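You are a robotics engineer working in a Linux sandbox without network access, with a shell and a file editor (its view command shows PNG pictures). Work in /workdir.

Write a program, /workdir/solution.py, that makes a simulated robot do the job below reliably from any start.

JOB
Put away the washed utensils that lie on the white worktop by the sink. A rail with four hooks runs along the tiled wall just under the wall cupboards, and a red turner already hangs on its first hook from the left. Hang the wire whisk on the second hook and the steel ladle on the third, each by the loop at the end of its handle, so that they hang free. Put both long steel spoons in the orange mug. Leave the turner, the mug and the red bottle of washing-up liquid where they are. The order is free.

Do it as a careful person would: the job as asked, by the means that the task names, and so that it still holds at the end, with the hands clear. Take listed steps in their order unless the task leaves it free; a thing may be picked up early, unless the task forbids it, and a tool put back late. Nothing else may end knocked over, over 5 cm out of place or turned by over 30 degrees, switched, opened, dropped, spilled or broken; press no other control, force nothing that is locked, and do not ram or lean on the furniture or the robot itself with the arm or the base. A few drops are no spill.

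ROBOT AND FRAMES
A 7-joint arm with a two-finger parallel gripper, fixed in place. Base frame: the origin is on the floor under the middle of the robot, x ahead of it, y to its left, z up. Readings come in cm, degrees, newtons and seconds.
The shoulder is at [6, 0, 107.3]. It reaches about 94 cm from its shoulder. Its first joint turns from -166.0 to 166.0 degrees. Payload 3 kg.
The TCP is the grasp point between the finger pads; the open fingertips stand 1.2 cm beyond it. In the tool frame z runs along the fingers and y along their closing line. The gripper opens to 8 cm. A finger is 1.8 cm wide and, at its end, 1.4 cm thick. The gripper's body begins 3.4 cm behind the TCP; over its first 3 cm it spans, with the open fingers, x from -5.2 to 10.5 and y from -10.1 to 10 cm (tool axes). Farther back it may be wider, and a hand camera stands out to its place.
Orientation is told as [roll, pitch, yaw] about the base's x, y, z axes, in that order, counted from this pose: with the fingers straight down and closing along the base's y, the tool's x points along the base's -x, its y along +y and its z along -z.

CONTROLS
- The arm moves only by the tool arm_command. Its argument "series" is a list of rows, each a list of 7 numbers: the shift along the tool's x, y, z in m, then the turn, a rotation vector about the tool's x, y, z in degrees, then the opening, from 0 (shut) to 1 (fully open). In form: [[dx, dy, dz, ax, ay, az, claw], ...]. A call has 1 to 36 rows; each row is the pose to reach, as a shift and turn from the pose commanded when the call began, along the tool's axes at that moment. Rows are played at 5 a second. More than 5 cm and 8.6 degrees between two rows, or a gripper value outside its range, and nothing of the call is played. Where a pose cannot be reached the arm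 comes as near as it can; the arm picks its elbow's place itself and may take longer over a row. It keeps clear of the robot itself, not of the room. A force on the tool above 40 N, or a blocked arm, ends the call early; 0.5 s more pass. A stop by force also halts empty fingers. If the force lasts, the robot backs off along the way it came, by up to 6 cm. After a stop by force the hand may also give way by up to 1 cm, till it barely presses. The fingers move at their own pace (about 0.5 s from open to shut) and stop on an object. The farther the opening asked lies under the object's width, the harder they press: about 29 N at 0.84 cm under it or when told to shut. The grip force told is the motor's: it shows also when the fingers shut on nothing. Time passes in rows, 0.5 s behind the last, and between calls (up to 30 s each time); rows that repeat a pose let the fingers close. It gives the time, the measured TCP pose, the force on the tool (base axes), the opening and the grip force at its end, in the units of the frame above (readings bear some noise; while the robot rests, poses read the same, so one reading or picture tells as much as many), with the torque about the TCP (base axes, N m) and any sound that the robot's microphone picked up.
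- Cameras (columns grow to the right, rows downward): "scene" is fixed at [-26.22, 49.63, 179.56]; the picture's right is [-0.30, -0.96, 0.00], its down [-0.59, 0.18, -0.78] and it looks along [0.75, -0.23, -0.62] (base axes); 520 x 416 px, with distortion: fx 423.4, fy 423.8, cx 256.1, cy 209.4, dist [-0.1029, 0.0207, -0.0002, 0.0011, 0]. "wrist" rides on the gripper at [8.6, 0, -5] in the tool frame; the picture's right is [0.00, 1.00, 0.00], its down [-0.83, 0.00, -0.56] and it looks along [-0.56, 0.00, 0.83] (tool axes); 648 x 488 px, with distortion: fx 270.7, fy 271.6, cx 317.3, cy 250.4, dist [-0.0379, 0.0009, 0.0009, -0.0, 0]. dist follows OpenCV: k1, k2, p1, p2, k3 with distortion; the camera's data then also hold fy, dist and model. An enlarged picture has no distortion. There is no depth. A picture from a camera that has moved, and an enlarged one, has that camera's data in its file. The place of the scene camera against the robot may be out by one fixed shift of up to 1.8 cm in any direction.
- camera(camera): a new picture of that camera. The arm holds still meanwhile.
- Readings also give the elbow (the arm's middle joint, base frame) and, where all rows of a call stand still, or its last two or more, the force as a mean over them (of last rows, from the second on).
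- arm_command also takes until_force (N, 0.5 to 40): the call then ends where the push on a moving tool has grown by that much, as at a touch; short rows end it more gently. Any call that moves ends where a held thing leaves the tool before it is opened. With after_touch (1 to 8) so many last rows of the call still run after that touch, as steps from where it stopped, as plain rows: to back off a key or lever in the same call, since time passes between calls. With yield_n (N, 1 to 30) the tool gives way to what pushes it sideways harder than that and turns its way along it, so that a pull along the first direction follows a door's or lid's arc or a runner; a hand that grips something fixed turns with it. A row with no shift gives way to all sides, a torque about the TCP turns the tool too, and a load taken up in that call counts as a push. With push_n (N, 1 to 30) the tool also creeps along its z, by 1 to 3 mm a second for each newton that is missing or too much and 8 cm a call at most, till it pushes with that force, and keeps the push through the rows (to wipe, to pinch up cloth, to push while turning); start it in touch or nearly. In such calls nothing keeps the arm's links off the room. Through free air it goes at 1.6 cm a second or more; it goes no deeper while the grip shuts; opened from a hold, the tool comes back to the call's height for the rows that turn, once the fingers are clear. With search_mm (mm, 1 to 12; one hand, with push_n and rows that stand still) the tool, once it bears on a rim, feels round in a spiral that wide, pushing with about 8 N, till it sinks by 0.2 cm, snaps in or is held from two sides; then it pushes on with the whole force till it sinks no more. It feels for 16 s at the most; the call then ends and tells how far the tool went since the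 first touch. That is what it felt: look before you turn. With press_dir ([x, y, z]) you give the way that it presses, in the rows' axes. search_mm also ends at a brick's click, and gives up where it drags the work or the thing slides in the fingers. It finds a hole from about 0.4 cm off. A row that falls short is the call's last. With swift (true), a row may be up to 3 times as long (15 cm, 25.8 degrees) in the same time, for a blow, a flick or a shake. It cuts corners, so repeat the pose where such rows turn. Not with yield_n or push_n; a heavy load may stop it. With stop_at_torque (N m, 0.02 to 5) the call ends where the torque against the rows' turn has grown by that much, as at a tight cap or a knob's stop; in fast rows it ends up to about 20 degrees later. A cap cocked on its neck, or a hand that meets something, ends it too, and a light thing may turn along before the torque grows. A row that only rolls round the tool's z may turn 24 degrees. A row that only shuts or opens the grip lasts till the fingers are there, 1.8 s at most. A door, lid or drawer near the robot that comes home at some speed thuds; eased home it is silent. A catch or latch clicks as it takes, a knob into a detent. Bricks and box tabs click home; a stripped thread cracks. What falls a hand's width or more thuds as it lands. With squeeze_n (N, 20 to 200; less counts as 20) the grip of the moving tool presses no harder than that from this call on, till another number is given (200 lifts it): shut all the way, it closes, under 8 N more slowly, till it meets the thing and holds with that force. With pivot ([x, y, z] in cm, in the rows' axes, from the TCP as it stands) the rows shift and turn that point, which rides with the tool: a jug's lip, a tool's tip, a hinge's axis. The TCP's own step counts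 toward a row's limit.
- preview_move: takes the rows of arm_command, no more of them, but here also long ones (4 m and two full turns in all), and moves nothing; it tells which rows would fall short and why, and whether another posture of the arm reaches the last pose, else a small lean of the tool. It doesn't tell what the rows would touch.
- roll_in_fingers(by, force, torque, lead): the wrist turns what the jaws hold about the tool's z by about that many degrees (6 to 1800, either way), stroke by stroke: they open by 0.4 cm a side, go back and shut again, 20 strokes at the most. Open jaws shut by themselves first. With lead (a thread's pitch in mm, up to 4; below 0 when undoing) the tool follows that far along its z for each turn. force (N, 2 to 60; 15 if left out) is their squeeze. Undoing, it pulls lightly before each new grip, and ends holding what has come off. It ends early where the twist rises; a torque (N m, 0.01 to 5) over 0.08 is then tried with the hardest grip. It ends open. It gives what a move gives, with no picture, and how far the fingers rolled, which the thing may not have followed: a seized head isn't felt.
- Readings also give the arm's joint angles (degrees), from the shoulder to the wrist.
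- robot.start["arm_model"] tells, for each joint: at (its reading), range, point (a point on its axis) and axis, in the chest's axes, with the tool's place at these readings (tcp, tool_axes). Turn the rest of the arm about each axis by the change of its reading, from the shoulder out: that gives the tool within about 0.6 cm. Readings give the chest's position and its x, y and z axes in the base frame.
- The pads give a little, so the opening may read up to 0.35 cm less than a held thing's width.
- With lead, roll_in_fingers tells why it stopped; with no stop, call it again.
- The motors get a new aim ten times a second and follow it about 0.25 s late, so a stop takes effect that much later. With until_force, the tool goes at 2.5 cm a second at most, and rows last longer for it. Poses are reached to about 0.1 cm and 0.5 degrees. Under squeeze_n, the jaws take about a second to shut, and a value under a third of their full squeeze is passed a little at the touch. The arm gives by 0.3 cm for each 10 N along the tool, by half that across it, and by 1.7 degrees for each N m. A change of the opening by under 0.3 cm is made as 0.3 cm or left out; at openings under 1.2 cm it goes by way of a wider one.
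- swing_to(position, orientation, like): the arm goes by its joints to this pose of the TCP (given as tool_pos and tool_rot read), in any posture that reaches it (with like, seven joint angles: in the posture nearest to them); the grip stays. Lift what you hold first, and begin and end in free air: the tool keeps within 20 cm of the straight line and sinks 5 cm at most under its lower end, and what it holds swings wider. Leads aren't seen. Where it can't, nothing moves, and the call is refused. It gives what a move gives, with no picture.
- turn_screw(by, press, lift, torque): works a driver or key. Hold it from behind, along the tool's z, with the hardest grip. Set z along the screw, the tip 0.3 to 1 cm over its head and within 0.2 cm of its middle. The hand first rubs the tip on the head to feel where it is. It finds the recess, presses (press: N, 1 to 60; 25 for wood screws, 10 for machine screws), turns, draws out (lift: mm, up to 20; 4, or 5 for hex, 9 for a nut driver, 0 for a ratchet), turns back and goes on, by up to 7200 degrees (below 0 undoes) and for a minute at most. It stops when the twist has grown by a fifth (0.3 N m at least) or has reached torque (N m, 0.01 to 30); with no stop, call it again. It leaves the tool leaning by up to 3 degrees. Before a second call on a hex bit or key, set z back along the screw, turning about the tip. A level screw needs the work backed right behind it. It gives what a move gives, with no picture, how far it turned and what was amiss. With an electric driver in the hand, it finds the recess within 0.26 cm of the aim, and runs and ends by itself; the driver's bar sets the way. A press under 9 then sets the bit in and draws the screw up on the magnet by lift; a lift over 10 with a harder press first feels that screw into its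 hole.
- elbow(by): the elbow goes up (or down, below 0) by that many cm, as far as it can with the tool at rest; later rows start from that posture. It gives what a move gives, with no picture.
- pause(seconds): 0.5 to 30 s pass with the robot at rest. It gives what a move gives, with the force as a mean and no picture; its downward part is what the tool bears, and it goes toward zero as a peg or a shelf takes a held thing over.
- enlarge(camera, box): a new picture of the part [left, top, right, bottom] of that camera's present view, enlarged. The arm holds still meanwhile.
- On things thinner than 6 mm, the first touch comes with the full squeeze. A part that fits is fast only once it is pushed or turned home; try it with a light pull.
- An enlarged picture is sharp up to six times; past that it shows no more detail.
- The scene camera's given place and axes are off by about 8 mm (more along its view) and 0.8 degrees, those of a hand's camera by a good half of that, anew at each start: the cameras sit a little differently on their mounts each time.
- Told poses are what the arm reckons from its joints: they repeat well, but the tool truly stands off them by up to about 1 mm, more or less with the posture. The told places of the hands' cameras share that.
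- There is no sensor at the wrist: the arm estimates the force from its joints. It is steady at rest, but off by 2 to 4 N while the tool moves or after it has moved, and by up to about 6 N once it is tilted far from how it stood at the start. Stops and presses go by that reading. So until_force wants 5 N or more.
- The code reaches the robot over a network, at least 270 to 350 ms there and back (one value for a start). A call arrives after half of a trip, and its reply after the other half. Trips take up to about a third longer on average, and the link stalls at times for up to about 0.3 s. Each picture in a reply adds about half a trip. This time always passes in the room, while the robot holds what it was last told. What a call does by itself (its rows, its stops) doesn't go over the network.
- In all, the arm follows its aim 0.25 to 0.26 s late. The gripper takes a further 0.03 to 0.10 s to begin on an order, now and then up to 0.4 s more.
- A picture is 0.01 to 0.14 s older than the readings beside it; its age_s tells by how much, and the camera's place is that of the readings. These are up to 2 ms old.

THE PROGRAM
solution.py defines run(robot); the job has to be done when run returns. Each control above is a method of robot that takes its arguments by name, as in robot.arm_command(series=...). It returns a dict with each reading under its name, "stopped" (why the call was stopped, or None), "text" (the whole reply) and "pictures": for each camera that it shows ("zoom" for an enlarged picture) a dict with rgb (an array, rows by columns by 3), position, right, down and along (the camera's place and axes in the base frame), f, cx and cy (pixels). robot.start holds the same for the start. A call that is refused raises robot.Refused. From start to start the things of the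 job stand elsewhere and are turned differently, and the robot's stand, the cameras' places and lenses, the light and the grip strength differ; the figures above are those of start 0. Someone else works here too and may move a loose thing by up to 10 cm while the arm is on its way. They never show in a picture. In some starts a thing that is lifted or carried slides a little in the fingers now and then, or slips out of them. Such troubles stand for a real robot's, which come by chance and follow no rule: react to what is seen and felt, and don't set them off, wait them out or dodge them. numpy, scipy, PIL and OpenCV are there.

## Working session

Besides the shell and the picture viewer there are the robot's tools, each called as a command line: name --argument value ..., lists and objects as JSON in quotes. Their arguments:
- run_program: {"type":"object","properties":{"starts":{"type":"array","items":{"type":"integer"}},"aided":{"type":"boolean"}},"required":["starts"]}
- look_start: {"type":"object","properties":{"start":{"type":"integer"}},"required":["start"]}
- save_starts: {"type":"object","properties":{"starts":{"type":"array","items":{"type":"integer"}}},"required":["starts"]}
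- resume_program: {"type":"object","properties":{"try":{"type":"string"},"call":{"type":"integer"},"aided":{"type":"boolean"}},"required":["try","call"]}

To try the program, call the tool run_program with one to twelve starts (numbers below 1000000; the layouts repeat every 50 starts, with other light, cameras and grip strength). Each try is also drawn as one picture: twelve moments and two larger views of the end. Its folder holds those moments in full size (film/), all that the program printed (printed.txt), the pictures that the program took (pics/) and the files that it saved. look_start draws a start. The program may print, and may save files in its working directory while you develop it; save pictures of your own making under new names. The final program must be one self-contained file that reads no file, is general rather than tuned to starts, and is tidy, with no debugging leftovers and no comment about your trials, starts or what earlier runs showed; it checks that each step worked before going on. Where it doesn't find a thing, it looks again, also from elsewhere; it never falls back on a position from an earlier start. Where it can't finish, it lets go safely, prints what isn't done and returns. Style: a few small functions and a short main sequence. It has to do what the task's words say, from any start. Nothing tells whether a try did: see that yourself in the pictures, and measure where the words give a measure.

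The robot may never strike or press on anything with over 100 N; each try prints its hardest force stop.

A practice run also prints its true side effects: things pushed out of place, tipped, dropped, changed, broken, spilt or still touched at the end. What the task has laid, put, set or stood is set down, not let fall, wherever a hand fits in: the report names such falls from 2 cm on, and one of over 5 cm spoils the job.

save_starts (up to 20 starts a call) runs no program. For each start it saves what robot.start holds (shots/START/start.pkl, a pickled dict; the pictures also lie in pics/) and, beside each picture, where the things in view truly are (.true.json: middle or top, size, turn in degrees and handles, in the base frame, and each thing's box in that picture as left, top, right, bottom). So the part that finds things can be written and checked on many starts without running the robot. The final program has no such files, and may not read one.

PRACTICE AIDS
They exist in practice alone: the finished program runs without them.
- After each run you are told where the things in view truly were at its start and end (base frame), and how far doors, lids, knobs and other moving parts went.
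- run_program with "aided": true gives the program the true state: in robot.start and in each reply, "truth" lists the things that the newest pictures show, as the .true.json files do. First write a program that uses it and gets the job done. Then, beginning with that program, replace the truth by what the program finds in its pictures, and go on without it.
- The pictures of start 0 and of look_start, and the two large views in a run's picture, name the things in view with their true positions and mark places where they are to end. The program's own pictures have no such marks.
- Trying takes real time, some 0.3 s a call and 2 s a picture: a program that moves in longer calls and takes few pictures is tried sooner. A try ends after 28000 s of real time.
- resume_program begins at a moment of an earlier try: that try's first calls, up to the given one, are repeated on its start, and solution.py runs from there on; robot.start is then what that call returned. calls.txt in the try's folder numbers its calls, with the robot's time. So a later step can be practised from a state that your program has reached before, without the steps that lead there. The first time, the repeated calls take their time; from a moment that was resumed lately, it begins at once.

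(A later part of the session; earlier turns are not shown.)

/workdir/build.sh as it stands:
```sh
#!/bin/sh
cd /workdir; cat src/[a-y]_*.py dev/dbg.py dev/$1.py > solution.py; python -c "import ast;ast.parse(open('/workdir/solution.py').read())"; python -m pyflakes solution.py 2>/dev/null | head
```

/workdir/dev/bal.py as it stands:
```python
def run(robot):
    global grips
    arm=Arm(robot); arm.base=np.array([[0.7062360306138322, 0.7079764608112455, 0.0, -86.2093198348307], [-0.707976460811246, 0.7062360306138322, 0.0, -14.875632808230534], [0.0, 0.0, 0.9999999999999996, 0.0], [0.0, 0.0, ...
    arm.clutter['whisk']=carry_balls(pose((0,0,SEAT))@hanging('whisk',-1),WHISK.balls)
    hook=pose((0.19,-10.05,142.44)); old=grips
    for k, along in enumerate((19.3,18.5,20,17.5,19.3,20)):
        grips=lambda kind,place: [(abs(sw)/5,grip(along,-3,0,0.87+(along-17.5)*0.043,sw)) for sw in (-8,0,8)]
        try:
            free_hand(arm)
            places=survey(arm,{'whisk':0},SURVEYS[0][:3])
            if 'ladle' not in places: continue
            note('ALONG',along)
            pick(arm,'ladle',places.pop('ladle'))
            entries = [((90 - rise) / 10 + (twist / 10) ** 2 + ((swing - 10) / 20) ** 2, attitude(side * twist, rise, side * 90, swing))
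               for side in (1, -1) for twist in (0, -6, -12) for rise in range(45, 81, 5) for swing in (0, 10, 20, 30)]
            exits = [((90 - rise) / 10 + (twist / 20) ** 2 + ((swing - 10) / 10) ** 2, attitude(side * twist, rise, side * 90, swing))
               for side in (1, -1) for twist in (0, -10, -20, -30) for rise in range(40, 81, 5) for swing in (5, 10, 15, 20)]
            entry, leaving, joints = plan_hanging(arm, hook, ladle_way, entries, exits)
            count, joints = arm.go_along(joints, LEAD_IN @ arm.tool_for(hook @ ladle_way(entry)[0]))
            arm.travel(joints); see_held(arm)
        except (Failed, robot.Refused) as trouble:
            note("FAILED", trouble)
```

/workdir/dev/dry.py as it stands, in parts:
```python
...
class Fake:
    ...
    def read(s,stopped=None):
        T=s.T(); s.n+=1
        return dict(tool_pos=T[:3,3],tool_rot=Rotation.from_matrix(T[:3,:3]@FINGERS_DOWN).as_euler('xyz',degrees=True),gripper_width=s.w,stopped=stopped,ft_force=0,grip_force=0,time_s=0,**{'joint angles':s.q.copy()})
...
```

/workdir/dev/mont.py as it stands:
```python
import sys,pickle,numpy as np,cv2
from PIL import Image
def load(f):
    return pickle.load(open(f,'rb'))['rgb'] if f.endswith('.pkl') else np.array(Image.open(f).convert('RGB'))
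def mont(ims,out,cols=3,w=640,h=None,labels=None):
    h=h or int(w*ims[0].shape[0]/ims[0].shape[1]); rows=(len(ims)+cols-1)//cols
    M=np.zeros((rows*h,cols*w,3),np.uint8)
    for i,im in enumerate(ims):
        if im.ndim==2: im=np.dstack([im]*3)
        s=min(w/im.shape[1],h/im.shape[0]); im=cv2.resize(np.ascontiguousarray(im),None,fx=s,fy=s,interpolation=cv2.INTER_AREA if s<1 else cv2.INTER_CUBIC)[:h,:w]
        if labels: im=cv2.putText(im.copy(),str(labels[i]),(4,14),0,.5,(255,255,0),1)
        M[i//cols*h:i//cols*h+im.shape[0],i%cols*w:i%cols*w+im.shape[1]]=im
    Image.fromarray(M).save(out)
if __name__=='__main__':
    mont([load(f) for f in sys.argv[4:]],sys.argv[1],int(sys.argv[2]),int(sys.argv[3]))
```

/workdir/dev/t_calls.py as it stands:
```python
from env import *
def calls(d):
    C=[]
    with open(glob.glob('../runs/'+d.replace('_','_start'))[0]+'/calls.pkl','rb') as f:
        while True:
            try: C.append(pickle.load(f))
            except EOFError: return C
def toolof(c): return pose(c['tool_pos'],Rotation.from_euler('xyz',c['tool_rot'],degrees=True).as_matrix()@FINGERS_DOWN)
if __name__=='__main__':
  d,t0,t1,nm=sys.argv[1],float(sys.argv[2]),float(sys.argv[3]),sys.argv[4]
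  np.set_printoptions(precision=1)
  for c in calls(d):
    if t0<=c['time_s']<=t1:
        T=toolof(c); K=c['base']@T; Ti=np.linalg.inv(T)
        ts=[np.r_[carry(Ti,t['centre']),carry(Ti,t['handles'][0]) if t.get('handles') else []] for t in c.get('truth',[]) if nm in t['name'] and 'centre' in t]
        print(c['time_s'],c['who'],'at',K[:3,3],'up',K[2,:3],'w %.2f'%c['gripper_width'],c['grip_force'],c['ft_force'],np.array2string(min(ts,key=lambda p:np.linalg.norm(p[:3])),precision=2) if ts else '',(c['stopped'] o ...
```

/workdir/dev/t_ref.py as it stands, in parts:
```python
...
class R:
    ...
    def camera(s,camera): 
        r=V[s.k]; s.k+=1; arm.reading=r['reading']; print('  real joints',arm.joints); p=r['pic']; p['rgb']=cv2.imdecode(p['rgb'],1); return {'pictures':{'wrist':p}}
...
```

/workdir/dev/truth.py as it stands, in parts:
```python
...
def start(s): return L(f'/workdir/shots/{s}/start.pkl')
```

```bash
cd /workdir; python - <<'E'
s=open('dev/bal.py').read()
s=s.replace("    global grips\n","""    global grips
    class Proxy:
        def __init__(s,r): s.r=r; s.start=r.camera(camera='wrist')
        def __getattr__(s,n): return getattr(s.r,n)
    robot=Proxy(robot)
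""")
open('dev/bal.py','w').write(s)
E
./build.sh bal; (cd dev; nohup sh -c 'for a in 6 7; do V=1 ./py dry.py $a $((a+1)) 1 3 > /tmp/dry_$a.txt 2>&1; done; V=1 ./py dry.py 26 27 1 3 > /tmp/dry_26.txt 2>&1' >/dev/null 2>&1 &)
```

```text
(no output)
```

resume_program --try "040_start84" --call 170 --aided true

```text
start 84: the program crashed; ended at 302 s after 1 calls; force stops 0; side effects: none; picture: runs/042_start84/film.png
truly, at the start (base frame, cm): long spoon middle [57.5, 23.6, 91.2], turned -56.0 degrees; mug middle [65.5, -9.7, 95.6], turned 177.0 degrees; whisk middle [33.9, 36.8, 93.7], turned -135.0 degrees; second utensil rail hook top [50.6, 71.8, 142.5], turned -45.0 degrees; ladle middle [46.5, 30.6, 95.4], turned -148.0 degrees; third utensil rail hook top [57.6, 64.7, 142.5], turned -45.0 degrees; long spoon middle [46.9, 3.4, 91.2], turned 35.0 degrees
truly, at the end (base frame, cm): long spoon middle [57.5, 23.6, 91.2], turned -56.0 degrees; mug middle [65.5, -9.7, 95.6], turned 177.0 degrees; whisk middle [49.3, 71.5, 128.3], turned -39.0 degrees; second utensil rail hook top [50.6, 71.8, 142.5], turned -45.0 degrees; ladle middle [52.6, 37.8, 95.4], turned -148.0 degrees; third utensil rail hook top [57.6, 64.7, 142.5], turned -45.0 degrees; long spoon middle [46.9, 3.4, 91.2], turned 35.0 degrees; tap spout middle [29.8, 79.8, 118.2], turned to 0.0 degrees (shut 0.0, open 60.0); turner middle [43.4, 78.7, 126.6], turned -135.0 degrees; tap lever middle [39.6, 81.1, 98.2], turned to -0.0 degrees (shut 0.0, open 40.0)
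truly, parts that move: tap spout turns from 0 (shut) to 60 (open) degrees: 0 at the start, 0 to 0 on the way, 0 at the end; tap lever turns from 0 (shut) to 40 (open) degrees: -0 at the start, -0 to -0 on the way, -0 at the end
Traceback (most recent call last):
  File "solution.py", line 1526, in run
    arm=Arm(robot); arm.base=np.array([[0.7062360306138322, 0.7079764608112455, 0.0, -86.2093198348307], [-0.707976460811246, 0.7062360306138322, 0.0, -14.875632808230534], [0.0, 0.0, 0.9999999999999996, 0.0], [0.0, 0.0, 0.0, 1.0]]); arm.mount=np.array([[0.9999961792597231, 0.002764320161722313, -5.7511339641553e-20, -0.10233570444478199], [-0.0027643201617223124, 0.9999961792597226, -1.6467332628560322e-17, -0.3417673031221392], [2.7900230810297116e-19, -1.9173411361563065e-17, 1.0000000000000002, 0.09311837435846781], [0.0, 0.0, 0.0, 1.0]]); arm.clutter.update(HOOK_BALLS)
  File "solution.py", line 1482, in _arm_init
    def _arm_init(self,robot): _ainit(self,robot); _ARM[0]=self
                               ~~~~~~^^^^^^^^^^^^
  File "solution.py", line 234, in __init__
    self.told = self.measured()                    # the pose last commanded, in the robot's frame
                ~~~~~~~~~~~~~^^
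  File "solution.py", line 238, in measured
    axes = Rotation.from_euler("xyz", self.reading["tool_rot"], degrees=True).as_matrix() @ FINGERS_DOWN
                                      ~~~~~~~~~~~~^^^^^^^^^^^^
KeyError: 'tool_rot'
```

```bash
cd /workdir; python - <<'E'
s=open('dev/bal.py').read()
s=s.replace("s.start=r.camera(camera='wrist')","s.start=dict(r.pause(seconds=0.5)); s.start['pictures']=r.camera(camera='wrist')['pictures']")
open('dev/bal.py','w').write(s)
E
./build.sh bal
```

```text
(no output)
```

resume_program --try "040_start84" --call 170 --aided true

```text
start 84: the program ran to its end; ended at 767 s after 222 calls; force stops 0; side effects: ladle was dropped, not set down; picture: runs/043_start84/film.png
truly, at the start (base frame, cm): long spoon middle [57.5, 23.6, 91.2], turned -56.0 degrees; mug middle [65.5, -9.7, 95.6], turned 177.0 degrees; whisk middle [33.9, 36.8, 93.7], turned -135.0 degrees; second utensil rail hook top [50.6, 71.8, 142.5], turned -45.0 degrees; ladle middle [46.5, 30.6, 95.4], turned -148.0 degrees; third utensil rail hook top [57.6, 64.7, 142.5], turned -45.0 degrees; long spoon middle [46.9, 3.4, 91.2], turned 35.0 degrees
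truly, at the end (base frame, cm): long spoon middle [57.5, 23.6, 91.2], turned -56.0 degrees; mug middle [65.5, -9.7, 95.6], turned 177.0 degrees; whisk middle [49.3, 71.5, 128.3], turned -39.0 degrees; second utensil rail hook top [50.6, 71.8, 142.5], turned -45.0 degrees; ladle middle [35.8, 21.9, 94.5], turned 83.0 degrees; third utensil rail hook top [57.6, 64.7, 142.5], turned -45.0 degrees; long spoon middle [46.9, 3.4, 91.2], turned 35.0 degrees; food waste dryer start key middle [71.0, 16.5, 98.0], slid to -0.0 (shut 0.0, open 0.2); food waste dryer stop key middle [74.5, 13.0, 98.0], slid to -0.0 (shut 0.0, open 0.2)
truly, parts that move: tap spout turns from 0 (shut) to 60 (open) degrees: 0 at the start, 0 to 0 on the way, 0 at the end; tap lever turns from 0 (shut) to 40 (open) degrees: -0 at the start, -0 to -0 on the way, -0 at the end; food waste dryer start key slides from 0 (shut) to 2 (open) mm: -0 at the start, -0 to -0 on the way, -0 at the end; waste dryer lid turns from 0 (shut) to 95 (open) degrees: -0 at the start, -0 to -0 on the way, -0 at the end; purifier temperature dial turns from 0 (shut) to 120 (open) degrees: -0 at the start, -0 to -0 on the way, -0 at the end; food waste dryer stop key slides from 0 (shut) to 2 (open) mm: -0 at the start, -0 to -0 on the way, -0 at the end; purifier half cup key slides from 0 (shut) to 2 (open) mm: -0 at the start, -0 to -0 on the way, -0 at the end; purifier full cup key slides from 0 (shut) to 2 (open) mm: -0 at the start, -0 to -0 on the way, -0 at the end
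```

```bash
cd /workdir; cut -c1-220 runs/043_start84/log.txt | grep -v "spot\|close "; for a in 6 7 26; do grep -n "FAILED\|AUDIT\|calls" /tmp/dry_$a.txt | cut -c1-400; done
```

```text
[321/40] ALONG 19.30
[366/92] down [ 0.01  0.02  0.01 -0.1   0.   -0.12] [-1.7, 1.1, 0.9] None
[368/96] grip 1.10 20.30
[370/98]    TRUE in hand pick [ 5.43 -0.15 -2.83 10.92 -0.07  0.01] 
[372/103] held ladle 1.35 [ 0.    0.02 -0.22  0.   -1.88  0.15] 1.10 5
[372/104] plan 20 [array([ 90., -66.,  37.]), array([ 77., -68.,  41.])] [ 35.32  -7.58 -11.74 128.57  93.02 108.93  87.33]
[400/151] held ladle 0.94 [0.   0.2  0.02 0.   4.09 0.48] 1.10 6
[402/153] lay down ladle [-22.  -20.   92.6   0.   -5.3   0. ]
[429/190]    TRUE in hand lay_down [ 5.69 -0.18 -2.53 11.15 -0.07  0.48] [ 0.26 -0.03  0.3   0.22 -0.    0.47]
[447/224] ALONG 18.50
[486/258] down [-0.    0.02 -0.   -0.    0.1   0.06] [-0.3, 0.3, 0.2] None
[488/261] grip 1.13 19.80
[489/263]    TRUE in hand pick [ 4.53 -0.17 -2.92 10.06 -0.05  0.03] 
[491/267] held ladle 1.27 [-0.    0.04 -0.1   0.   -1.93  0.04] 1.13 12
[491/267] plan 2 [array([ 79., -66.,  44.]), array([ 77., -68.,  41.])] [ 31.68  -5.98  -9.53 122.83  86.61 105.24  83.51]
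[516/303] held ladle 1.08 [0.   0.14 0.15 0.   3.64 0.94] 1.13 13
[518/305] lay down ladle [-22.  -20.   92.6   0.   -5.3   0. ]
[523/312]    TRUE in hand lay_down [ 4.15 -0.21 -3.01  9.81 -0.05 -0.58] [-0.38 -0.03 -0.09 -0.25  0.   -0.61]
[546/341]    TRUE in hand lay_down [ 4.48 -0.21 -2.77  9.94 -0.13  0.21] [ 0.33 -0.    0.23  0.13 -0.08  0.8 ]
[564/376] ALONG 20
[606/411] down [ 0.03 -0.03  0.02 -0.01  0.    0.13] [-1.4, 0.1, 0.1] None
[608/414] grip 1.10 20.30
[609/416]    TRUE in hand pick [ 5.9  -0.16 -2.8  11.45 -0.07  0.03] 
[611/419] held ladle 1.04 [ 0.    0.07 -0.13  0.   -1.23  0.18] 1.10 19
[611/421] plan 34 [array([ 90., -66.,  37.]), array([ 77., -68.,  41.])] [ 36.15  -7.98 -12.23 130.03  93.54 108.49  86.36]
[637/456] held ladle 0.80 [-0.    0.16  0.07  0.    3.48  0.24] 1.10 20
[639/458] lay down ladle [-22.  -20.   92.6   0.   -5.3   0. ]
[658/486] STOP lay_down the held thing left the tool; the commanded pose is now the measured one [0.4, 0.7, -0.1] [  51.8  -27.3  -10.5  147.3    1.2   59.2 -151.1]
[658/486]    TRUE in hand lay_down [ 7.1   0.98 10.55 12.76  1.15 12.99] [ 1.2   1.14 13.34  1.32  1.23 12.97]
[658/486] FAILED the arm stopped: the held thing left the tool; the commanded pose is now the measured one
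[673/519] ALONG 19.30
[714/556] down [ 0.03  0.05  0.06  0.01 -0.1  -0.17] [-1.4, 0.7, 1.6] None
[717/559] grip 1.13 20.10
[718/561]    TRUE in hand pick [ 5.14 -0.02 -2.89 10.65 -0.05 -0.08] 
[720/564] held ladle 1.47 [-0.   -0.02  0.21 -0.    1.05  0.24] 1.13 26
[720/566] plan 27 [array([ 90., -66.,  37.]), array([ 77., -68.,  41.])] [ 29.41  -8.2   -5.65 130.47  96.37 109.45  87.17]
[732/581] STOP run the held thing left the tool; the commanded pose is now the measured one [1.4, 0.3, 0.0] [ 33.4 -18.2  -3.6 137.7  24.2  80.4 -60.2]
[732/581]    TRUE in hand run [ 5.09 -7.51  9.67 10.97 -7.43 11.6 ] [-0.05 -7.49 12.56  0.33 -7.38 11.69]
[732/581] FAILED the arm stopped: the held thing left the tool; the commanded pose is now the measured one
[749/610] ALONG 20
[766/626] FAILED the arm can't get there
1:FAILED the arm finds no way there
34:6  73s 286 calls OK {} ['FAILED the arm finds no way there', 'lead 7', 'lead 4']
5:FAILED the arm can't get there
41:7  49s 346 calls OK {'free_hand': np.float64(-0.0), 'swing_to': np.float64(-0.0)} ["FAILED the arm can't get there", 'lay down whisk', 'lead 7', 'lead 4']
33:26  20s 240 calls OK {} ['lead 7', 'lead 4']
```

```bash
cd /workdir; grep -v "spot\|close " runs/040_start84/log.txt | cut -c1-220 | sed -n 1,70p; head -8 /tmp/dry_6.txt | cut -c1-200; head -8 /tmp/dry_7.txt | cut -c1-200
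```

```text
[0/5] kitchen 0.60 0.43 [50.55 71.67  0.    0.    0.   45.11]
[8/16] kitchen 1.28 0.72 [50.19 72.06  0.    0.    0.   45.12]
[83/167] hook whisk 0.85 [ -0.13  -0.62 142.29] [6, 7]
[102/191] loop 0.51 [-22.58 -13.3   92.21] 17.46 [9, 11]
[123/212] FAILED the hand met something on its way
[205/339] hook whisk 0.89 [  0.23  -0.07 142.35] [18, 19]
[224/362] loop 0.56 [-22.44 -12.84  92.08] 17.50 [21, 23]
[249/386] down [ 0.01 -0.03 -0.04 -0.13  0.01  0.05] [0.1, 1.5, -2.2] None
[252/389] grip 2.03 20.30
[253/391]    TRUE in hand pick [-5.56  0.19 -1.74  1.96 -0.    1.44] 
[255/395] held whisk 0.74 [ 0.   -0.05  0.   -0.    0.   -0.26] 2.03 26
[255/395] bar 0.04 0.69
[255/396] plan 6 [array([-91., -28.,  19.]), array([-70., -75.,  12.])] [  80.92   14.86  -15.74   95.57 -131.23   80.37 -153.78]
[272/419] held whisk 0.65 [ 0.    0.06  0.   -0.   -0.    0.36] 2.03 27
[272/419] bar 0.06 0.74
[277/429] hook again 0.68 [ 0.14 -0.15  0.12] [28, 29, 30]
[277/431] held whisk 1.06 [ 0.   -0.04 -0.   -0.    0.    0.07] 2.03 31
[277/431] bar 0.02 1.28
[283/436] lowered -0.10 [-1.42  0.09  0.97] [-0.4, 0.3, 1.3] None
[285/439] tug [-1.58  0.12  0.92] [2.1, 4.0, 0.8] stopped in row 6: the force on the tool changed by as much as was asked; the commanded pose now lies on the row's line, as far along as the tool got
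[290/444] swung [-4.0, -0.1, 3.1] None
[294/450]    TRUE in hand hang [-3.33 -4.39 -4.41  2.98 -2.01  0.04] [ 2.23 -4.58 -2.67  1.03 -2.01 -1.4 ]
[301/462] hangs whisk 0.74 32
[326/493] hook ladle 0.68 [  0.19 -10.05 142.44] [33, 34]
[365/554] down [-0.    0.03  0.03 -0.1   0.   -0.09] [-1.2, 0.6, -1.1] None
[368/557] grip 1.19 19.90
[369/560]    TRUE in hand pick [ 2.85 -0.16 -3.15  8.58 -0.08 -0.71] 
[371/563]    TRUE in hand pick [ 1.19 -0.13 -3.57  7.38 -0.04 -3.51] [-1.66  0.03 -0.42 -1.2   0.04 -2.8 ]
[371/565] held ladle 0.99 [  0.     0.01  -0.57   0.   -28.39   0.19] 1.19 37
[371/571] plan 27 [array([ 81., -74.,  29.]), array([ 70., -74.,  34.])] [ 43.18  24.96  -4.56  71.95  81.79  87.89 109.09]
[398/622] STOP come_to_hook the held thing left the tool; the commanded pose is now the measured one [-2.5, 1.3, -0.2] [40.6 21.1 -1.5 84.9 56.9 78.3 46.1]
[398/622]    TRUE in hand come_to_hook [ -1.87 -11.67  15.19   3.82 -12.97  17.16] [ -3.06 -11.54  18.76  -3.56 -12.93  20.68]
[398/622] FAILED the arm stopped: the held thing left the tool; the commanded pose is now the measured one
[400/624]    TRUE in hand free_hand [ -9.35 -21.97  26.09 -10.52 -24.97  31.41] [ -7.48 -10.3   10.9  -14.34 -11.99  14.25]
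[416/646] hangs whisk 0.76 38
[419/652] hangs ladle 0.16 39
[427/663] hangs ladle 0.09 40
[487/777] end 0.13 1.00
[492/785] end 0.02 0.00
[497/789] down [ 0.04 -0.03 -0.12  0.08 -0.   -0.22] [-4.3, -1.9, 3.6] None
[499/792] grip 0.78 20.10
[500/794]    TRUE in hand pick [-5.52  0.07  1.51] 
[502/799] held first spoon 1.15 [ 0.05 -0.02 -0.   -0.    0.   -0.04] 0.78 47
[502/800] mug plan (285, 15, 0) 6 [  11.85  -25.13  -11.97  140.2   -36.3    38.44 -126.49]
[517/824] held first spoon 1.02 [ 0.1  -0.11 -0.    0.    0.    0.1 ] 0.78 48
[528/843]    TRUE in hand stand_in_mug [-5.09 -0.08  1.93] [ 0.43 -0.15  0.43]
[528/843] lowered 0 0.21 [-1.0, 0.1, 4.3] None 0.78
[530/846]    TRUE in hand stand_in_mug [-6.74  0.14  3.6 ] [-1.65  0.21  1.67]
[545/869] stands 1.12 -79.03 [-0.34 -0.18  0.3   0.    1.68 -0.69] 50
[549/875] end -0.35 1.00
[555/881] end 0.07 0.00
[559/885] down [-0.03 -0.02 -0.13  0.1   0.1  -0.02] [-1.3, 0.9, 2.6] None
[561/888] grip 0.75 20.60
[562/890]    TRUE in hand pick [-4.46 -0.08  1.41] 
[564/895] held second spoon 0.92 [ 0.08 -0.1   0.   -0.   -0.    0.07] 0.75 53
[564/896] mug plan (285, 24, 0) 1 [   5.86  -25.16   -6.4   140.84  -32.83   37.25 -128.69]
[569/904] held second spoon 0.90 [-0.19 -0.06  0.   -0.    0.   -0.39] 0.75 54
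[573/912]    TRUE in hand stand_in_mug [-4.27 -0.04  1.71] [0.2  0.04 0.3 ]
[579/923]    TRUE in hand stand_in_mug [-4.3  -0.04  0.94] [-0.03 -0.01 -0.77]
[579/923] lowered 0 0.01 [0.6, 0.1, -0.3] None 0.75
[581/925]    TRUE in hand stand_in_mug [-4.6  -0.4   2.19] [-0.3  -0.35  1.25]
[596/944] stands 0.74 -77.90 [-0.35 -0.01  0.12  0.   -0.66  0.06] 56
[610/961] hangs whisk 0.73 57
[671/1084] stands 1.04 -74.36 [-0.58 -0.04  0.62 -0.   -0.72 -0.23] 63
[685/1100] hangs whisk 0.73 64
[740/1192] stands 1.00 -74.74 [-0.09 -0.04  0.09 -0.    3.19 -0.38] 69
[756/1212] hangs whisk 0.74 70
[817/1330] stands 0.99 -74.32 [-0.58  0.21  0.73  0.    0.57  1.09] 76
[831/1346] hangs whisk 0.74 77
[889/1444] stands 1.02 -74.34 [-0.32 -0.04  0.5   0.   -0.27 -0.22] 82
FAILED the arm finds no way there
hook whisk 1 [  0.    0.  142.3] 
loop 1 [-22.71 -13.04  91.98] 0.048829083233513884 
down [-0.  0. -0.  0. -0. -0.] 0 None
grip 2.08 0
plan 6 [array([-91., -40.,   5.]), array([-58., -81., -15.])] [  74.19  -29.25   11.19  139.04 -103.65   80.82 -140.82]
lead 7
hook again 1 [0. 0. 0.] 
hook whisk 1 [  0.    0.  142.3] 
loop 1 [-37.93 -20.32  91.98] 52.032555330424536 
down [ 0. -0. -0.  0.  0.  0.] 0 None
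grip 2.08 0
FAILED the arm can't get there
lay down whisk [-17.   -14.    91.98   6.     4.1   -0.21]
hangs whisk 0.0 0
hangs whisk 0.0 0
```

```bash
cd /workdir/dev; cat env.py; cat t_lad3.py | head -50; cat t_piv.py; cat t_v.py
```

```text
import sys,glob,pickle,json,time,types
sys.path.insert(0,'/workdir/dev')
from mont import mont
for _f in sorted(glob.glob('/workdir/src/[a-y]_*.py')): exec(compile(open(_f).read(),_f,'exec'))
np.set_printoptions(precision=2,suppress=True,linewidth=200)
def L(f): return pickle.load(open(f,'rb'))
def things0(s):
    T={}
    for c in ('scene','wrist'):
        for t in json.load(open(f'/workdir/shots/{s}/pics/000_{c}.true.json'))['things']:
            T[(t['name'],tuple(t.get('centre',[0])))]=t
    return list(T.values())
def true_kitchen(ts):
    for t in ts:
        if 'hook' in t['name'] and 'top' in t:
            K=pose((*t['top'][:2],0))@turn(Z,t['yaw']+90)
            return K@pose(10*Y) if 'third' in t['name'] else K
def fake_arm(start): return Arm(types.SimpleNamespace(start=start))
def draw(view,outline,T,im=None,col=(0,255,0),rad=1):
    im=np.clip(view.rgb,0,255).astype(np.uint8) if im is None else im
    P=carry(T,outline[:,:3]); t=outline[:,3:6]@T[:3,:3].T
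    P=P+unit(np.cross(t,P-view.pose[:3,3]))*outline[:,6:7]
    for p in view.project(P)[0]:
        if np.abs(p).max()<3000: cv2.circle(im,(int(p[0]*16),int(p[1]*16)),int(rad*16),col,-1,cv2.LINE_AA,4)
    return im
def load_run(d):
    arm=fake_arm(L(d+'/start.pkl')); vs=[]
    for f in sorted(glob.glob(d+'/view*.pkl')):
        r=L(f); p=r['pic']; p['rgb']=cv2.imdecode(p['rgb'],1); arm.reading=r['reading']; arm.base=r['base']; arm.mount=r['mount']
        v=View(arm,p); v.tag=r['tag']; v.reading=r['reading']; v.base0=r['base']; v.mount0=r['mount']; vs.append(v)
    return arm,vs
def rectv(view,T,xr,yr,ppc=60,gain=1,grid=1):
    xs=np.arange(xr[0],xr[1],1/ppc); ys=np.arange(yr[1],yr[0],-1/ppc)
    P=carry(T,np.stack([*np.meshgrid(xs,ys),np.zeros((len(ys),len(xs)))],-1))
    im=np.clip(view.sample(view.rgb,P)*float(gain),0,255).astype(np.uint8); ov=im.copy()
    if grid:
      for x in np.arange(np.ceil(xr[0]/grid)*grid,xr[1],grid):
        A=int(round((x-xr[0])*ppc)); cv2.line(ov,(A,0),(A,im.shape[0]),(0,255,255),1)
        for o in (im,ov): cv2.putText(o,'%g'%x,(A+2,12),0,.4,(255,0,0),1)
      for y in np.arange(np.ceil(yr[0]/grid)*grid,yr[1],grid):
        B=int(round((yr[1]-y)*ppc)); cv2.line(ov,(0,B),(im.shape[1],B),(0,255,255),1)
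        for o in (im,ov): cv2.putText(o,'%g'%y,(2,B-2),0,.4,(255,0,0),1)
    return cv2.addWeighted(im,.7,ov,.3,0)
def note(*a): print(*a)
def view_ids(v): return ''
from t_lad2 import *
CS=list(lad_cases('031_55 031_64 031_68 031_72 031_73 031_76'.split()))
rng=np.random.default_rng(1)
half=lambda x: np.interp(x,[-22,-17.4,-15,-13,-11,-9,-8.3,-5],[.5,.53,.565,.6,.645,.695,.72,.83])
def run(label,plays,lo,hi,fl=1,blur=1.2,tries=4):
    E=[];S=[]; t0=time.time()
    for nm,v,f,held,T,n in CS:
        al=np.linalg.inv(T)[0,3]
        shown=strip(*[(x,half(x),.87) for x in np.linspace(al+lo,al+hi,6)],spacing=.1)
        row=[]
        for big in (0,1):
            pinch=T@pose(np.linalg.inv(T)[:3,3]); 
            P=pinch@nudge(np.array([rng.normal(0,.3),0,big*rng.uniform(-.6,.6),0,big*rng.uniform(-13,13),0]))@between(pinch,T)
            pinch=P@pose(np.linalg.inv(P)[:3,3])
            g,sc=max(((lambda r:(r[0],r[1]-pen))(fit([v],moved(between(pinch,P),shown),pinch,play,blur,flipped=fl,toll=toll,tries=tries)) for play,toll,pen in plays),key=lambda r:r[1]); g=g@between(pinch,P)
            row.append(between(T,g)[2,3]); S.append(sc)
        E.append(row)
    E=np.array(E); print(label,'%.0fs'%(time.time()-t0),'min score %.2f'%min(S),'\n  still',E[:,0].round(1),'\n  slid ',E[:,1].round(1),flush=True)
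N=((0,.2,.15,0,2,.5),.01,0); W=((0,.2,.4,0,7,.7),.01,0); W1=((0,.2,.4,0,7,.7),.01,.1)
if sys.argv[1]=='a':
  run('narrow',[N],1.5,8.5); run('wide',[W],1.5,8.5); run('both',[N,W1],1.5,8.5)
else:
  run('wide f.5',[W],1.5,8.5,.5); run('wide blur2',[W],1.5,8.5,1,2); run('wide from -3',[W],-4,8.5); run('wide toll',[((0,.2,.3,0,6,.7),.04,0)],1.5,8.5)
from env import *
SC=L('scenes.pkl')
def mk(s,piv):
    arm=fake_arm(L(f'/workdir/shots/{s}/start.pkl')); arm.base=SC[s][0]; arm.opening=0; arm.clutter.update(HOOK_BALLS)
    arm.clutter['whisk']=carry_balls(pose((0,0,SEAT))@hanging('whisk',-1),WHISK.balls)
    take_hold(arm,'ladle',turn(Y,piv)@np.linalg.inv(grip(17.5,-3,0,.87))); return arm
if __name__=='__main__':
  print([(s,*np.round(SC[s][0][:2,3]).astype(int).tolist(),round(heading(SC[s][0][:3,0]))) for s in range(40)])
  hook=pose((0,-10,SEAT))
  for s in (24,28,33):
    arm=mk(s,28); tool=lambda T:arm.tool_for(hook@T); arm.clutter.pop('hook for ladle')
    for side in (1,-1):
        opts=[(tw,r,sw) for tw in (6,0,-6,-12) for r in range(35,81,5) for sw in (-10,0,10,20,30,40)]
        ins=arm.ranked([tool(ladle_way(attitude(side*tw,r,side*90,sw))[-3]) for tw,r,sw in opts],np.zeros(len(opts)))
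        ok=[]
        for k in ins:
            tw,r,sw=opts[k]
            try: arm.plan([[*map(tool,ladle_way(attitude(side*tw,r,side*90,sw)))]],8,0); ok.append(opts[k])
            except Failed: pass
        print(s,side,'entries',len(ins),len(ok),sorted(ok)[:40])
        opts=[(tw,r,sw) for tw in (0,-10,-20,-30) for r in range(35,81,5) for sw in (0,10,20,30)]
        ins=arm.ranked([tool(pose(-.4*X)@attitude(side*tw,r,side*90,sw)) for tw,r,sw in opts],np.zeros(len(opts)))
        ok=[]
        for k in ins:
            tw,r,sw=opts[k]; T=tool(pose(-.4*X)@attitude(side*tw,r,side*90,sw))
            try: arm.plan([[T,T]],8,6); ok.append(opts[k])
            except Failed: pass
        print(s,side,'exits',len(ins),len(ok),sorted(ok)[:40])
from fits import *
# usage: cols width run:spec ...   spec = vN (view) or N (fit on view N, last one)
ims=[];lab=[];cache={}
for a in sys.argv[3:]:
    r,specs=a.split(':'); d=glob.glob('../runs/'+r.replace('_','_start'))[0]
    if d not in cache: cache[d]=(*load_run(d),load_fits(d))
    arm,vs,F=cache[d]
    for sp in specs.split(','):
        if sp[0]=='v': ims.append(np.uint8(np.clip(vs[int(sp[1:])].rgb,0,255))); lab.append(r+' '+sp); continue
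        i=int(sp.rstrip('c')); f=[f for f in F if i in f['ids']][-1]
        ims.append(overlay(arm,vs,f,i,30*(sp[-1]=='c'))); lab.append('%s %s v%d %.2f'%(r,f['by'],i,f['score']))
mont(ims,'/workdir/v/a.png',int(sys.argv[1]),int(sys.argv[2]),int(int(sys.argv[2])*.753),labels=lab)
```

```bash
cd /workdir/dev; cat t_lad2.py fits.py; ./py t_v.py 3 600 043_84:5,6,12,13,19,20
```

```text
from fits import *
from t_calls import calls,toolof
C0=np.array([-14.35,0,4.02]); H0=np.array([-9.0,0,0.88])
def true_pose(reading,more=()):
    cs=[];hs=[]
    for r in (reading,*more):
        Ti=np.linalg.inv(toolof(r)); t=[t for t in r.get('truth',[]) if 'ladle' in t['name'] and 'centre' in t]
        if t: cs.append(carry(Ti,t[0]['centre'])); hs.append(carry(Ti,t[0]['handles'][0]))
    if not cs: return None
    k=[i for i in range(len(cs)) if np.abs(cs[i]-cs[0]).max()<.22 and np.abs(hs[i]-hs[0]).max()<.22]
    c,h=np.mean(np.array(cs)[k],0),np.mean(np.array(hs)[k],0)
    v=h-c; v0=H0-C0; F=turn(X,180); v0=carry(F,v0)
    a=np.degrees(np.arctan2(v[2],v[0])-np.arctan2(v0[2],v0[0])); R=turn(Y,-a)@F
    return pose((c+h)/2*(1,0,1)-carry(R,(C0+H0)/2))@R,len(k)
def lad_cases(names):
  for nm in names:
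    d=glob.glob('../runs/'+nm.replace('_','_start'))[0]; arm,vs=load_run(d); C=calls(nm)
    for f in load_fits(d):
        if f['by']=='see_held' and len(f['outline'])==136:
            v=vs[f['ids'][0]]; arm.base,arm.mount=f['base'],f['mount']; t=v.reading['time_s']
            more=[c for c in C if abs(c['time_s']-t)<14]
            r=true_pose(v.reading,more); held=[c for c in C if c['time_s']<=t+.01][-1]['held']
            if r: yield nm,v.in_hand(),f,held,*r
if __name__=='__main__':
  print(len(LADLE.shown))
  for nm,v,f,held,T,n in lad_cases(sys.argv[1:]):
    new=f['T']@between(f['start'],held)
    pinch=T@pose(np.linalg.inv(T)[:3,3])
    g,sc=fit([v],moved(between(pinch,T),LADLE.shown),pinch,(0,.2,.15,0,2,.5),1.2,flipped=1,toll=.002); g=g@between(pinch,T)
    e=lambda P: np.r_[between(T,P)[:3,3],as_six(between(T,P))[4]]
    print(nm,f['ids'],n,'prior',e(held),'fit',e(new),'%.2f'%f['score'],'from truth',e(g),'%.2f'%sc)
from env import *
def load_fits(d):
    F=[]
    with open(d+'/fits.pkl','rb') as f:
        while True:
            try: F.append(pickle.load(f))
            except EOFError: return F
def overlay(arm,vs,f,i,crop=None):
    arm.base,arm.mount=f['base'],f['mount']; v=vs[i].in_hand() if f['riding'] else vs[i]
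    im=draw(v,f['outline'],f['start'],col=(255,0,0),rad=.7); im=draw(v,f['outline'],f['T'],im,rad=.9)
    if crop:
        p=v.project(carry(f['T'],f['outline'][:,:3]))[0]; lo=np.clip(p.min(0)-crop,0,None).astype(int); hi=(p.max(0)+crop).astype(int)
        if (hi>lo+5).all() and lo[0]<im.shape[1]-5 and lo[1]<im.shape[0]-5: im=im[lo[1]:hi[1],lo[0]:hi[0]]
    return im
if __name__=='__main__':
    d=sys.argv[1]; arm,vs=load_run(d); F=load_fits(d)
    if len(sys.argv)==2:
        for k,f in enumerate(F):
            if len(f['ids'])>1 or f['by'] not in('settle','refine_kitchen') or f['ids'][0]>3: print(k,f['by'],f['ids'],'%.2f'%f['score'],as_six(between(f['start'],f['T'])))
    else:
        ims=[];lab=[]
        for a in sys.argv[4:]:
            if a[0]=='v': ims.append(vs[int(a[1:])].rgb); lab.append(a+' '+vs[int(a[1:])].tag); continue
            k=int(a.rstrip('c')); f=F[k]
            for i in f['ids']: ims.append(overlay(arm,vs,f,i,30*(a[-1]=='c'))); lab.append('%d %s v%d %.2f'%(k,f['by'],i,f['score']))
        mont(ims,'/workdir/v/a.png',int(sys.argv[2]),int(sys.argv[3]),int(int(sys.argv[3])*.753),labels=lab)
```

View /workdir/v/a.png

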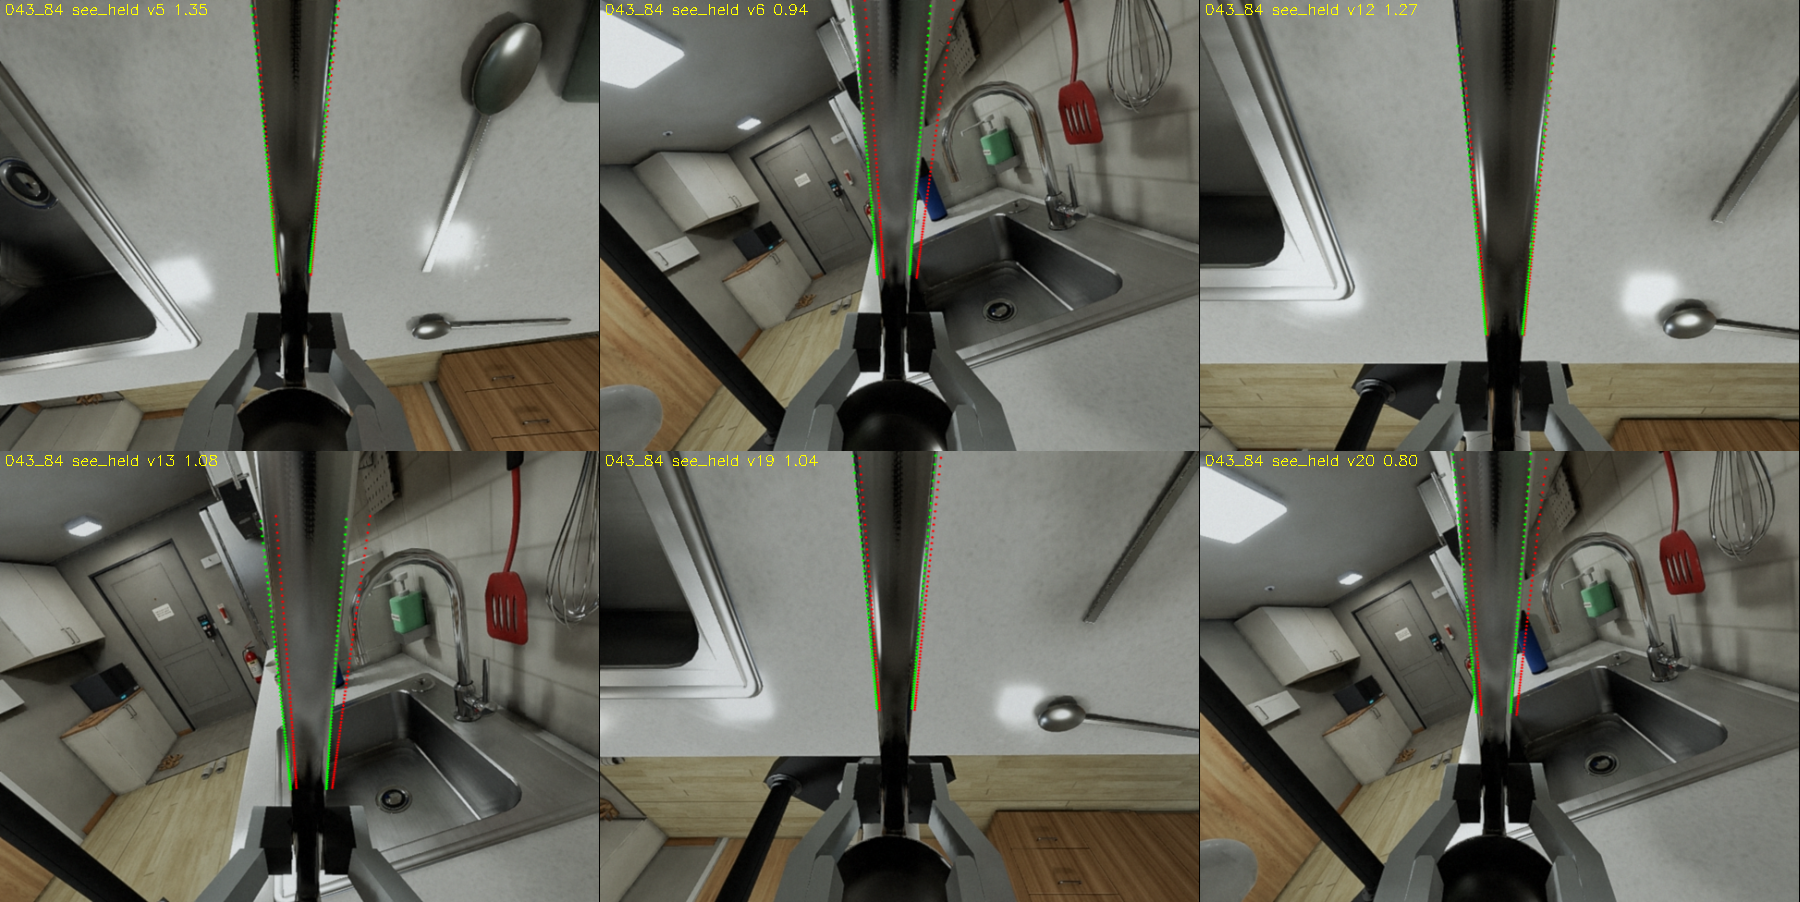

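```bash
cd /workdir/dev; ./py t_lad2.py 043_84 040_63 040_71 040_74 040_75 040_78 040_80 040_82 040_86 040_88 2>&1 | cut -c1-200; grep -h "lowered.*expected" ../runs/039_*/log.txt ../runs/040_*/log.txt | cut -c1-90
```

```text
136
043_84 [5] 10 prior [-0.67  0.    0.01 -0.07] fit [-0.64  0.07  0.41 -1.95] 1.35 from truth [ 0.05  0.06  0.68 -2.58] 1.21
043_84 [6] 19 prior [-0.75  0.07  0.33 -0.84] fit [-0.91  0.42 -1.01  3.25] 0.94 from truth [-0.03  0.42 -0.42  0.87] 0.82
043_84 [12] 12 prior [-0.49  0.   -0.06  0.11] fit [-0.45  0.05  0.46 -1.82] 1.27 from truth [-0.02  0.13 -0.09  0.66] 1.27
043_84 [13] 14 prior [-0.48  0.05  0.54 -1.92] fit [-0.59  0.49 -0.48  1.72] 1.08 from truth [-0.14  0.42 -0.95  3.9 ] 1.08
043_84 [19] 9 prior [-0.42  0.   -0.02 -0.22] fit [-0.39  0.13  0.28 -1.45] 1.04 from truth [ 0.02  0.13  0.28 -1.1 ] 0.97
043_84 [20] 18 prior [-0.41  0.13  0.33 -1.33] fit [-0.52  0.37 -0.81  2.15] 0.80 from truth [ 0.    0.35 -0.3  -0.02] 0.73
043_84 [26] 10 prior [-0.35  0.   -0.01 -0.23] fit [-0.38  0.06 -0.16  0.83] 1.47 from truth [-0.02  0.06 -0.12  0.87] 1.39
040_63 [24] 6 prior [ 0.11  0.   -0.04 -0.26] fit [ 0.14 -0.08  0.55 -1.66] 1.24 from truth [ 0.03 -0.08  0.55 -1.77] 1.24
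040_63 [46] 7 prior [ 0.01  0.   -0.09 -0.1 ] fit [ 0.04  0.03  0.53 -1.74] 1.32 from truth [ 0.03  0.04  0.55 -1.84] 1.32
040_63 [73] 11 prior [ 0.24  0.   -0.09 -0.1 ] fit [ 0.26 -0.12  0.32 -0.88] 1.43 from truth [ 0.   -0.13  0.14 -0.16] 1.39
040_63 [74] 9 prior [ 0.25 -0.12  0.27 -0.63] fit [ 0.27  0.08  0.44 -1.81] 0.79 from truth [ 0.02  0.08  0.27 -1.2 ] 0.78
040_63 [75] 4 prior [ 0.03  0.08 -0.91  2.58] fit [ 0.14 -0.03  0.42 -2.14] 0.77 from truth [ 0.04 -0.03  0.43 -2.37] 0.75
040_71 [34] 3 prior [-0.07  0.   -0.8   2.56] fit [ 0.04 -0.13  0.56 -1.93] 1.20 from truth [ 0.03 -0.13  0.54 -1.8 ] 1.20
040_71 [35] 9 prior [-0.13 -0.13 -2.23  7.43] fit [ 0.19  0.08  0.25 -1.5 ] 0.74 from truth [ 0.03  0.08  0.22 -1.51] 0.74
040_71 [36] 4 prior [ 0.1   0.08 -0.81  2.02] fit [ 0.22  0.2   0.75 -3.54] 0.91 from truth [ 0.05  0.19  0.7  -3.41] 0.89
040_74 [41] 11 prior [-0.03  0.   -0.08 -0.05] fit [-0.04  0.11 -0.02  0.42] 1.24 from truth [-0.01  0.11 -0.04  0.53] 1.25
040_74 [42] 9 prior [-0.05  0.11 -0.07  0.69] fit [-0.02 -0.15  0.16 -1.01] 1.16 from truth [ 0.02 -0.15  0.18 -1.04] 1.18
040_74 [43] 4 prior [-0.07 -0.15 -0.73  1.95] fit [ 0.01 -0.24  0.13 -1.11] 1.05 from truth [ 0.02 -0.24  0.12 -1.05] 1.05
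040_75 [33] 2 prior [-0.55  0.   -3.6  12.08] fit [ 0.16 -0.1   0.45 -1.39] 1.34 from truth [ 0.03 -0.1   0.44 -1.45] 1.36
040_75 [34] 12 prior [-0.41 -0.1  -3.91 13.54] fit [ 0.32  0.12  0.26 -1.91] 0.97 from truth [ 0.04  0.12  0.25 -1.92] 0.99
040_75 [47] 2 prior [-0.67  0.   -3.82 13.  ] fit [ 0.12 -0.24  0.73 -2.2 ] 1.36 from truth [ 0.04 -0.23  0.71 -2.18] 1.40
040_75 [48] 12 prior [-0.25 -0.24 -3.29 11.37] fit [ 0.31  0.05  0.29 -1.89] 0.99 from truth [ 0.04  0.05  0.26 -1.83] 1.05
040_75 [73] 2 prior [-0.53  0.   -3.61 11.88] fit [ 0.15 -0.23  0.6  -2.33] 1.35 from truth [ 0.04 -0.23  0.57 -2.28] 1.38
040_75 [74] 13 prior [-0.31 -0.23 -3.62 12.19] fit [ 0.37  0.02  0.44 -2.34] 0.98 from truth [ 0.04  0.11  0.31 -1.91] 1.00
040_75 [112] 2 prior [-0.69  0.   -3.87 13.02] fit [ 0.07 -0.29  0.4  -1.36] 1.39 from truth [ 0.03 -0.29  0.42 -1.49] 1.44
040_75 [113] 12 prior [-0.4  -0.29 -3.57 12.22] fit [ 0.25 -0.01  0.36 -2.02] 0.98 from truth [ 0.04 -0.01  0.35 -2.04] 1.03
040_75 [137] 2 prior [-0.01  0.   -2.48  8.15] fit [ 0.36 -0.12 -0.02  0.35] 1.25 from truth [-0.01 -0.1  -0.06  0.35] 1.23
040_75 [138] 9 prior [ 0.28 -0.12 -1.23  4.36] fit [ 0.41  0.09  0.   -0.56] 0.73 from truth [ 0.02  0.06  0.02 -1.01] 0.72
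040_75 [139] 4 prior [ 0.34  0.09 -0.87  2.35] fit [ 0.47 -0.    0.65 -2.92] 0.95 from truth [ 0.05  0.01  0.56 -2.74] 0.94
040_78 [24] 11 prior [-0.43  0.   -0.06  0.04] fit [-0.45  0.17 -0.16  0.94] 1.33 from truth [ 0.03  0.18  0.49 -1.43] 1.33
040_78 [25] 9 prior [-0.46  0.17 -0.17  1.  ] fit [-0.43 -0.02  0.09 -0.34] 1.05 from truth [-0.06  0.1  -0.42  2.13] 1.08
040_78 [26] 4 prior [-0.47 -0.02 -0.81  2.72] fit [-0.42 -0.03 -0.41  1.09] 1.02 from truth [-0.05 -0.03 -0.36  1.83] 1.07
040_80 [24] 12 prior [-0.46  0.   -0.06  0.05] fit [-0.42  0.14  0.35 -1.73] 1.19 from truth [ 0.03  0.16  0.49 -2.  ] 1.19
040_80 [25] 8 prior [-0.27  0.14  0.51 -1.65] fit [-0.33  0.28 -0.29  0.81] 0.85 from truth [ 0.    0.29 -0.06 -0.03] 0.84
040_80 [26] 4 prior [-0.4   0.28 -0.68  2.19] fit [-0.34  0.24 -0.18 -0.06] 0.74 from truth [ 0.05  0.36  0.51 -2.32] 0.80
040_82 [24] 11 prior [ 0.24  0.   -0.08 -0.16] fit [ 0.25  0.09  0.26 -1.04] 1.26 from truth [ 0.02  0.09  0.22 -1.02] 1.24
040_82 [25] 9 prior [ 0.3   0.09  0.27 -1.12] fit [ 0.33  0.11  0.52 -2.61] 0.83 from truth [ 0.04  0.11  0.43 -2.46] 0.82
040_82 [26] 4 prior [ 0.27  0.11 -0.91  2.38] fit [ 0.4   0.01  0.79 -3.38] 0.78 from truth [-0.03  0.24 -0.3   0.96] 0.76
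040_86 [30] 10 prior [ 0.06  0.   -0.21  0.32] fit [ 0.09  0.01  0.32 -1.38] 1.04 from truth [ 0.03  0.01  0.36 -1.64] 1.05
040_86 [31] 10 prior [ 0.07  0.01  0.04 -0.33] fit [-0.04  0.06 -0.96  3.15] 0.87 from truth [-0.1   0.07 -0.97  3.08] 0.89
040_86 [32] 6 prior [-0.08  0.06 -1.22  4.02] fit [ 0.05  0.34  0.29 -2.51] 0.82 from truth [ 0.02  0.31  0.04 -1.24] 0.83
040_88 [24] 8 prior [-0.13  0.   -0.11  0.11] fit [-0.1   0.07  0.41 -1.92] 1.29 from truth [ 0.01  0.02  0.13 -0.64] 1.22
040_88 [25] 10 prior [-0.27  0.07 -0.87  3.04] fit [-0.13  0.23  0.69 -3.38] 0.92 from truth [ 0.04  0.15  0.33 -1.82] 0.87
040_88 [26] 4 prior [-0.14  0.23 -0.86  1.97] fit [ 0.    0.39  0.72 -2.97] 0.95 from truth [ 0.05  0.41  0.57 -2.38] 0.97
[303/874] lowered 0 [-0.03  0.73  0.77] [-2.5, -4.5, -1.4] stopped in row 15: the force on
[329/920] lowered 0 [-0.04  0.85  1.08] [-0.1, -1.4, -1.3] stopped in row 13: the force on
[446/1177] lowered 0 [0.15 0.75 0.99] [-0.2, 0.3, 0.8] stopped in row 13: the force on the
[306/904] lowered 0 [0.02 0.88 0.92] [0.5, 0.0, 3.1] stopped in row 13: the force on the t
[310/913] lowered 0 [0.14 0.78 0.95] [-0.4, 0.8, -0.7] stopped in row 14: the force on the
[1192/2640] lowered 0 [0.12 0.91 0.89] [5.0, 2.1, 4.0] stopped in row 13: the force on the
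[310/966] lowered 0 [0.07 0.88 1.08] [2.0, -1.9, -1.5] stopped in row 13: the force on the
[318/949] lowered 0 [-0.1   0.88  0.46] [2.0, -2.1, 1.1] stopped in row 17: the force on t
[980/1487] lowered 0 [-0.01  0.85  0.87] [1.0, 3.7, -1.6] stopped in row 14: the force on 
[447/679] lowered 0 [0.06 0.75 1.19] [1.3, 0.5, 3.4] stopped in row 12: the force on the t
[487/683] lowered 0 [-0.01 -0.5   1.  ] [-1.9, 0.7, 3.5] stopped in row 13: the force on t
[2113/3104] lowered 0 [0.15 0.68 1.38] [1.6, -4.0, 0.8] stopped in row 10: the force on th
[318/437] lowered 0 [ 0.18 -0.67  0.96] [-3.9, 0.3, -2.0] stopped in row 14: the force on 
[289/440] lowered 0 [-0.05  0.99  0.75] [0.2, -1.5, 2.1] stopped in row 16: the force on t
[302/484] lowered 0 [0.04 0.69 1.39] [-3.9, -0.3, -1.6] stopped in row 11: the force on th
[364/597] lowered 0 [-0.01  0.93  0.92] [-1.3, 0.4, -3.0] stopped in row 14: the force on 
[308/500] lowered 0 [-0.1   0.99  0.81] [-1.1, 0.3, 1.3] stopped in row 15: the force on t
```

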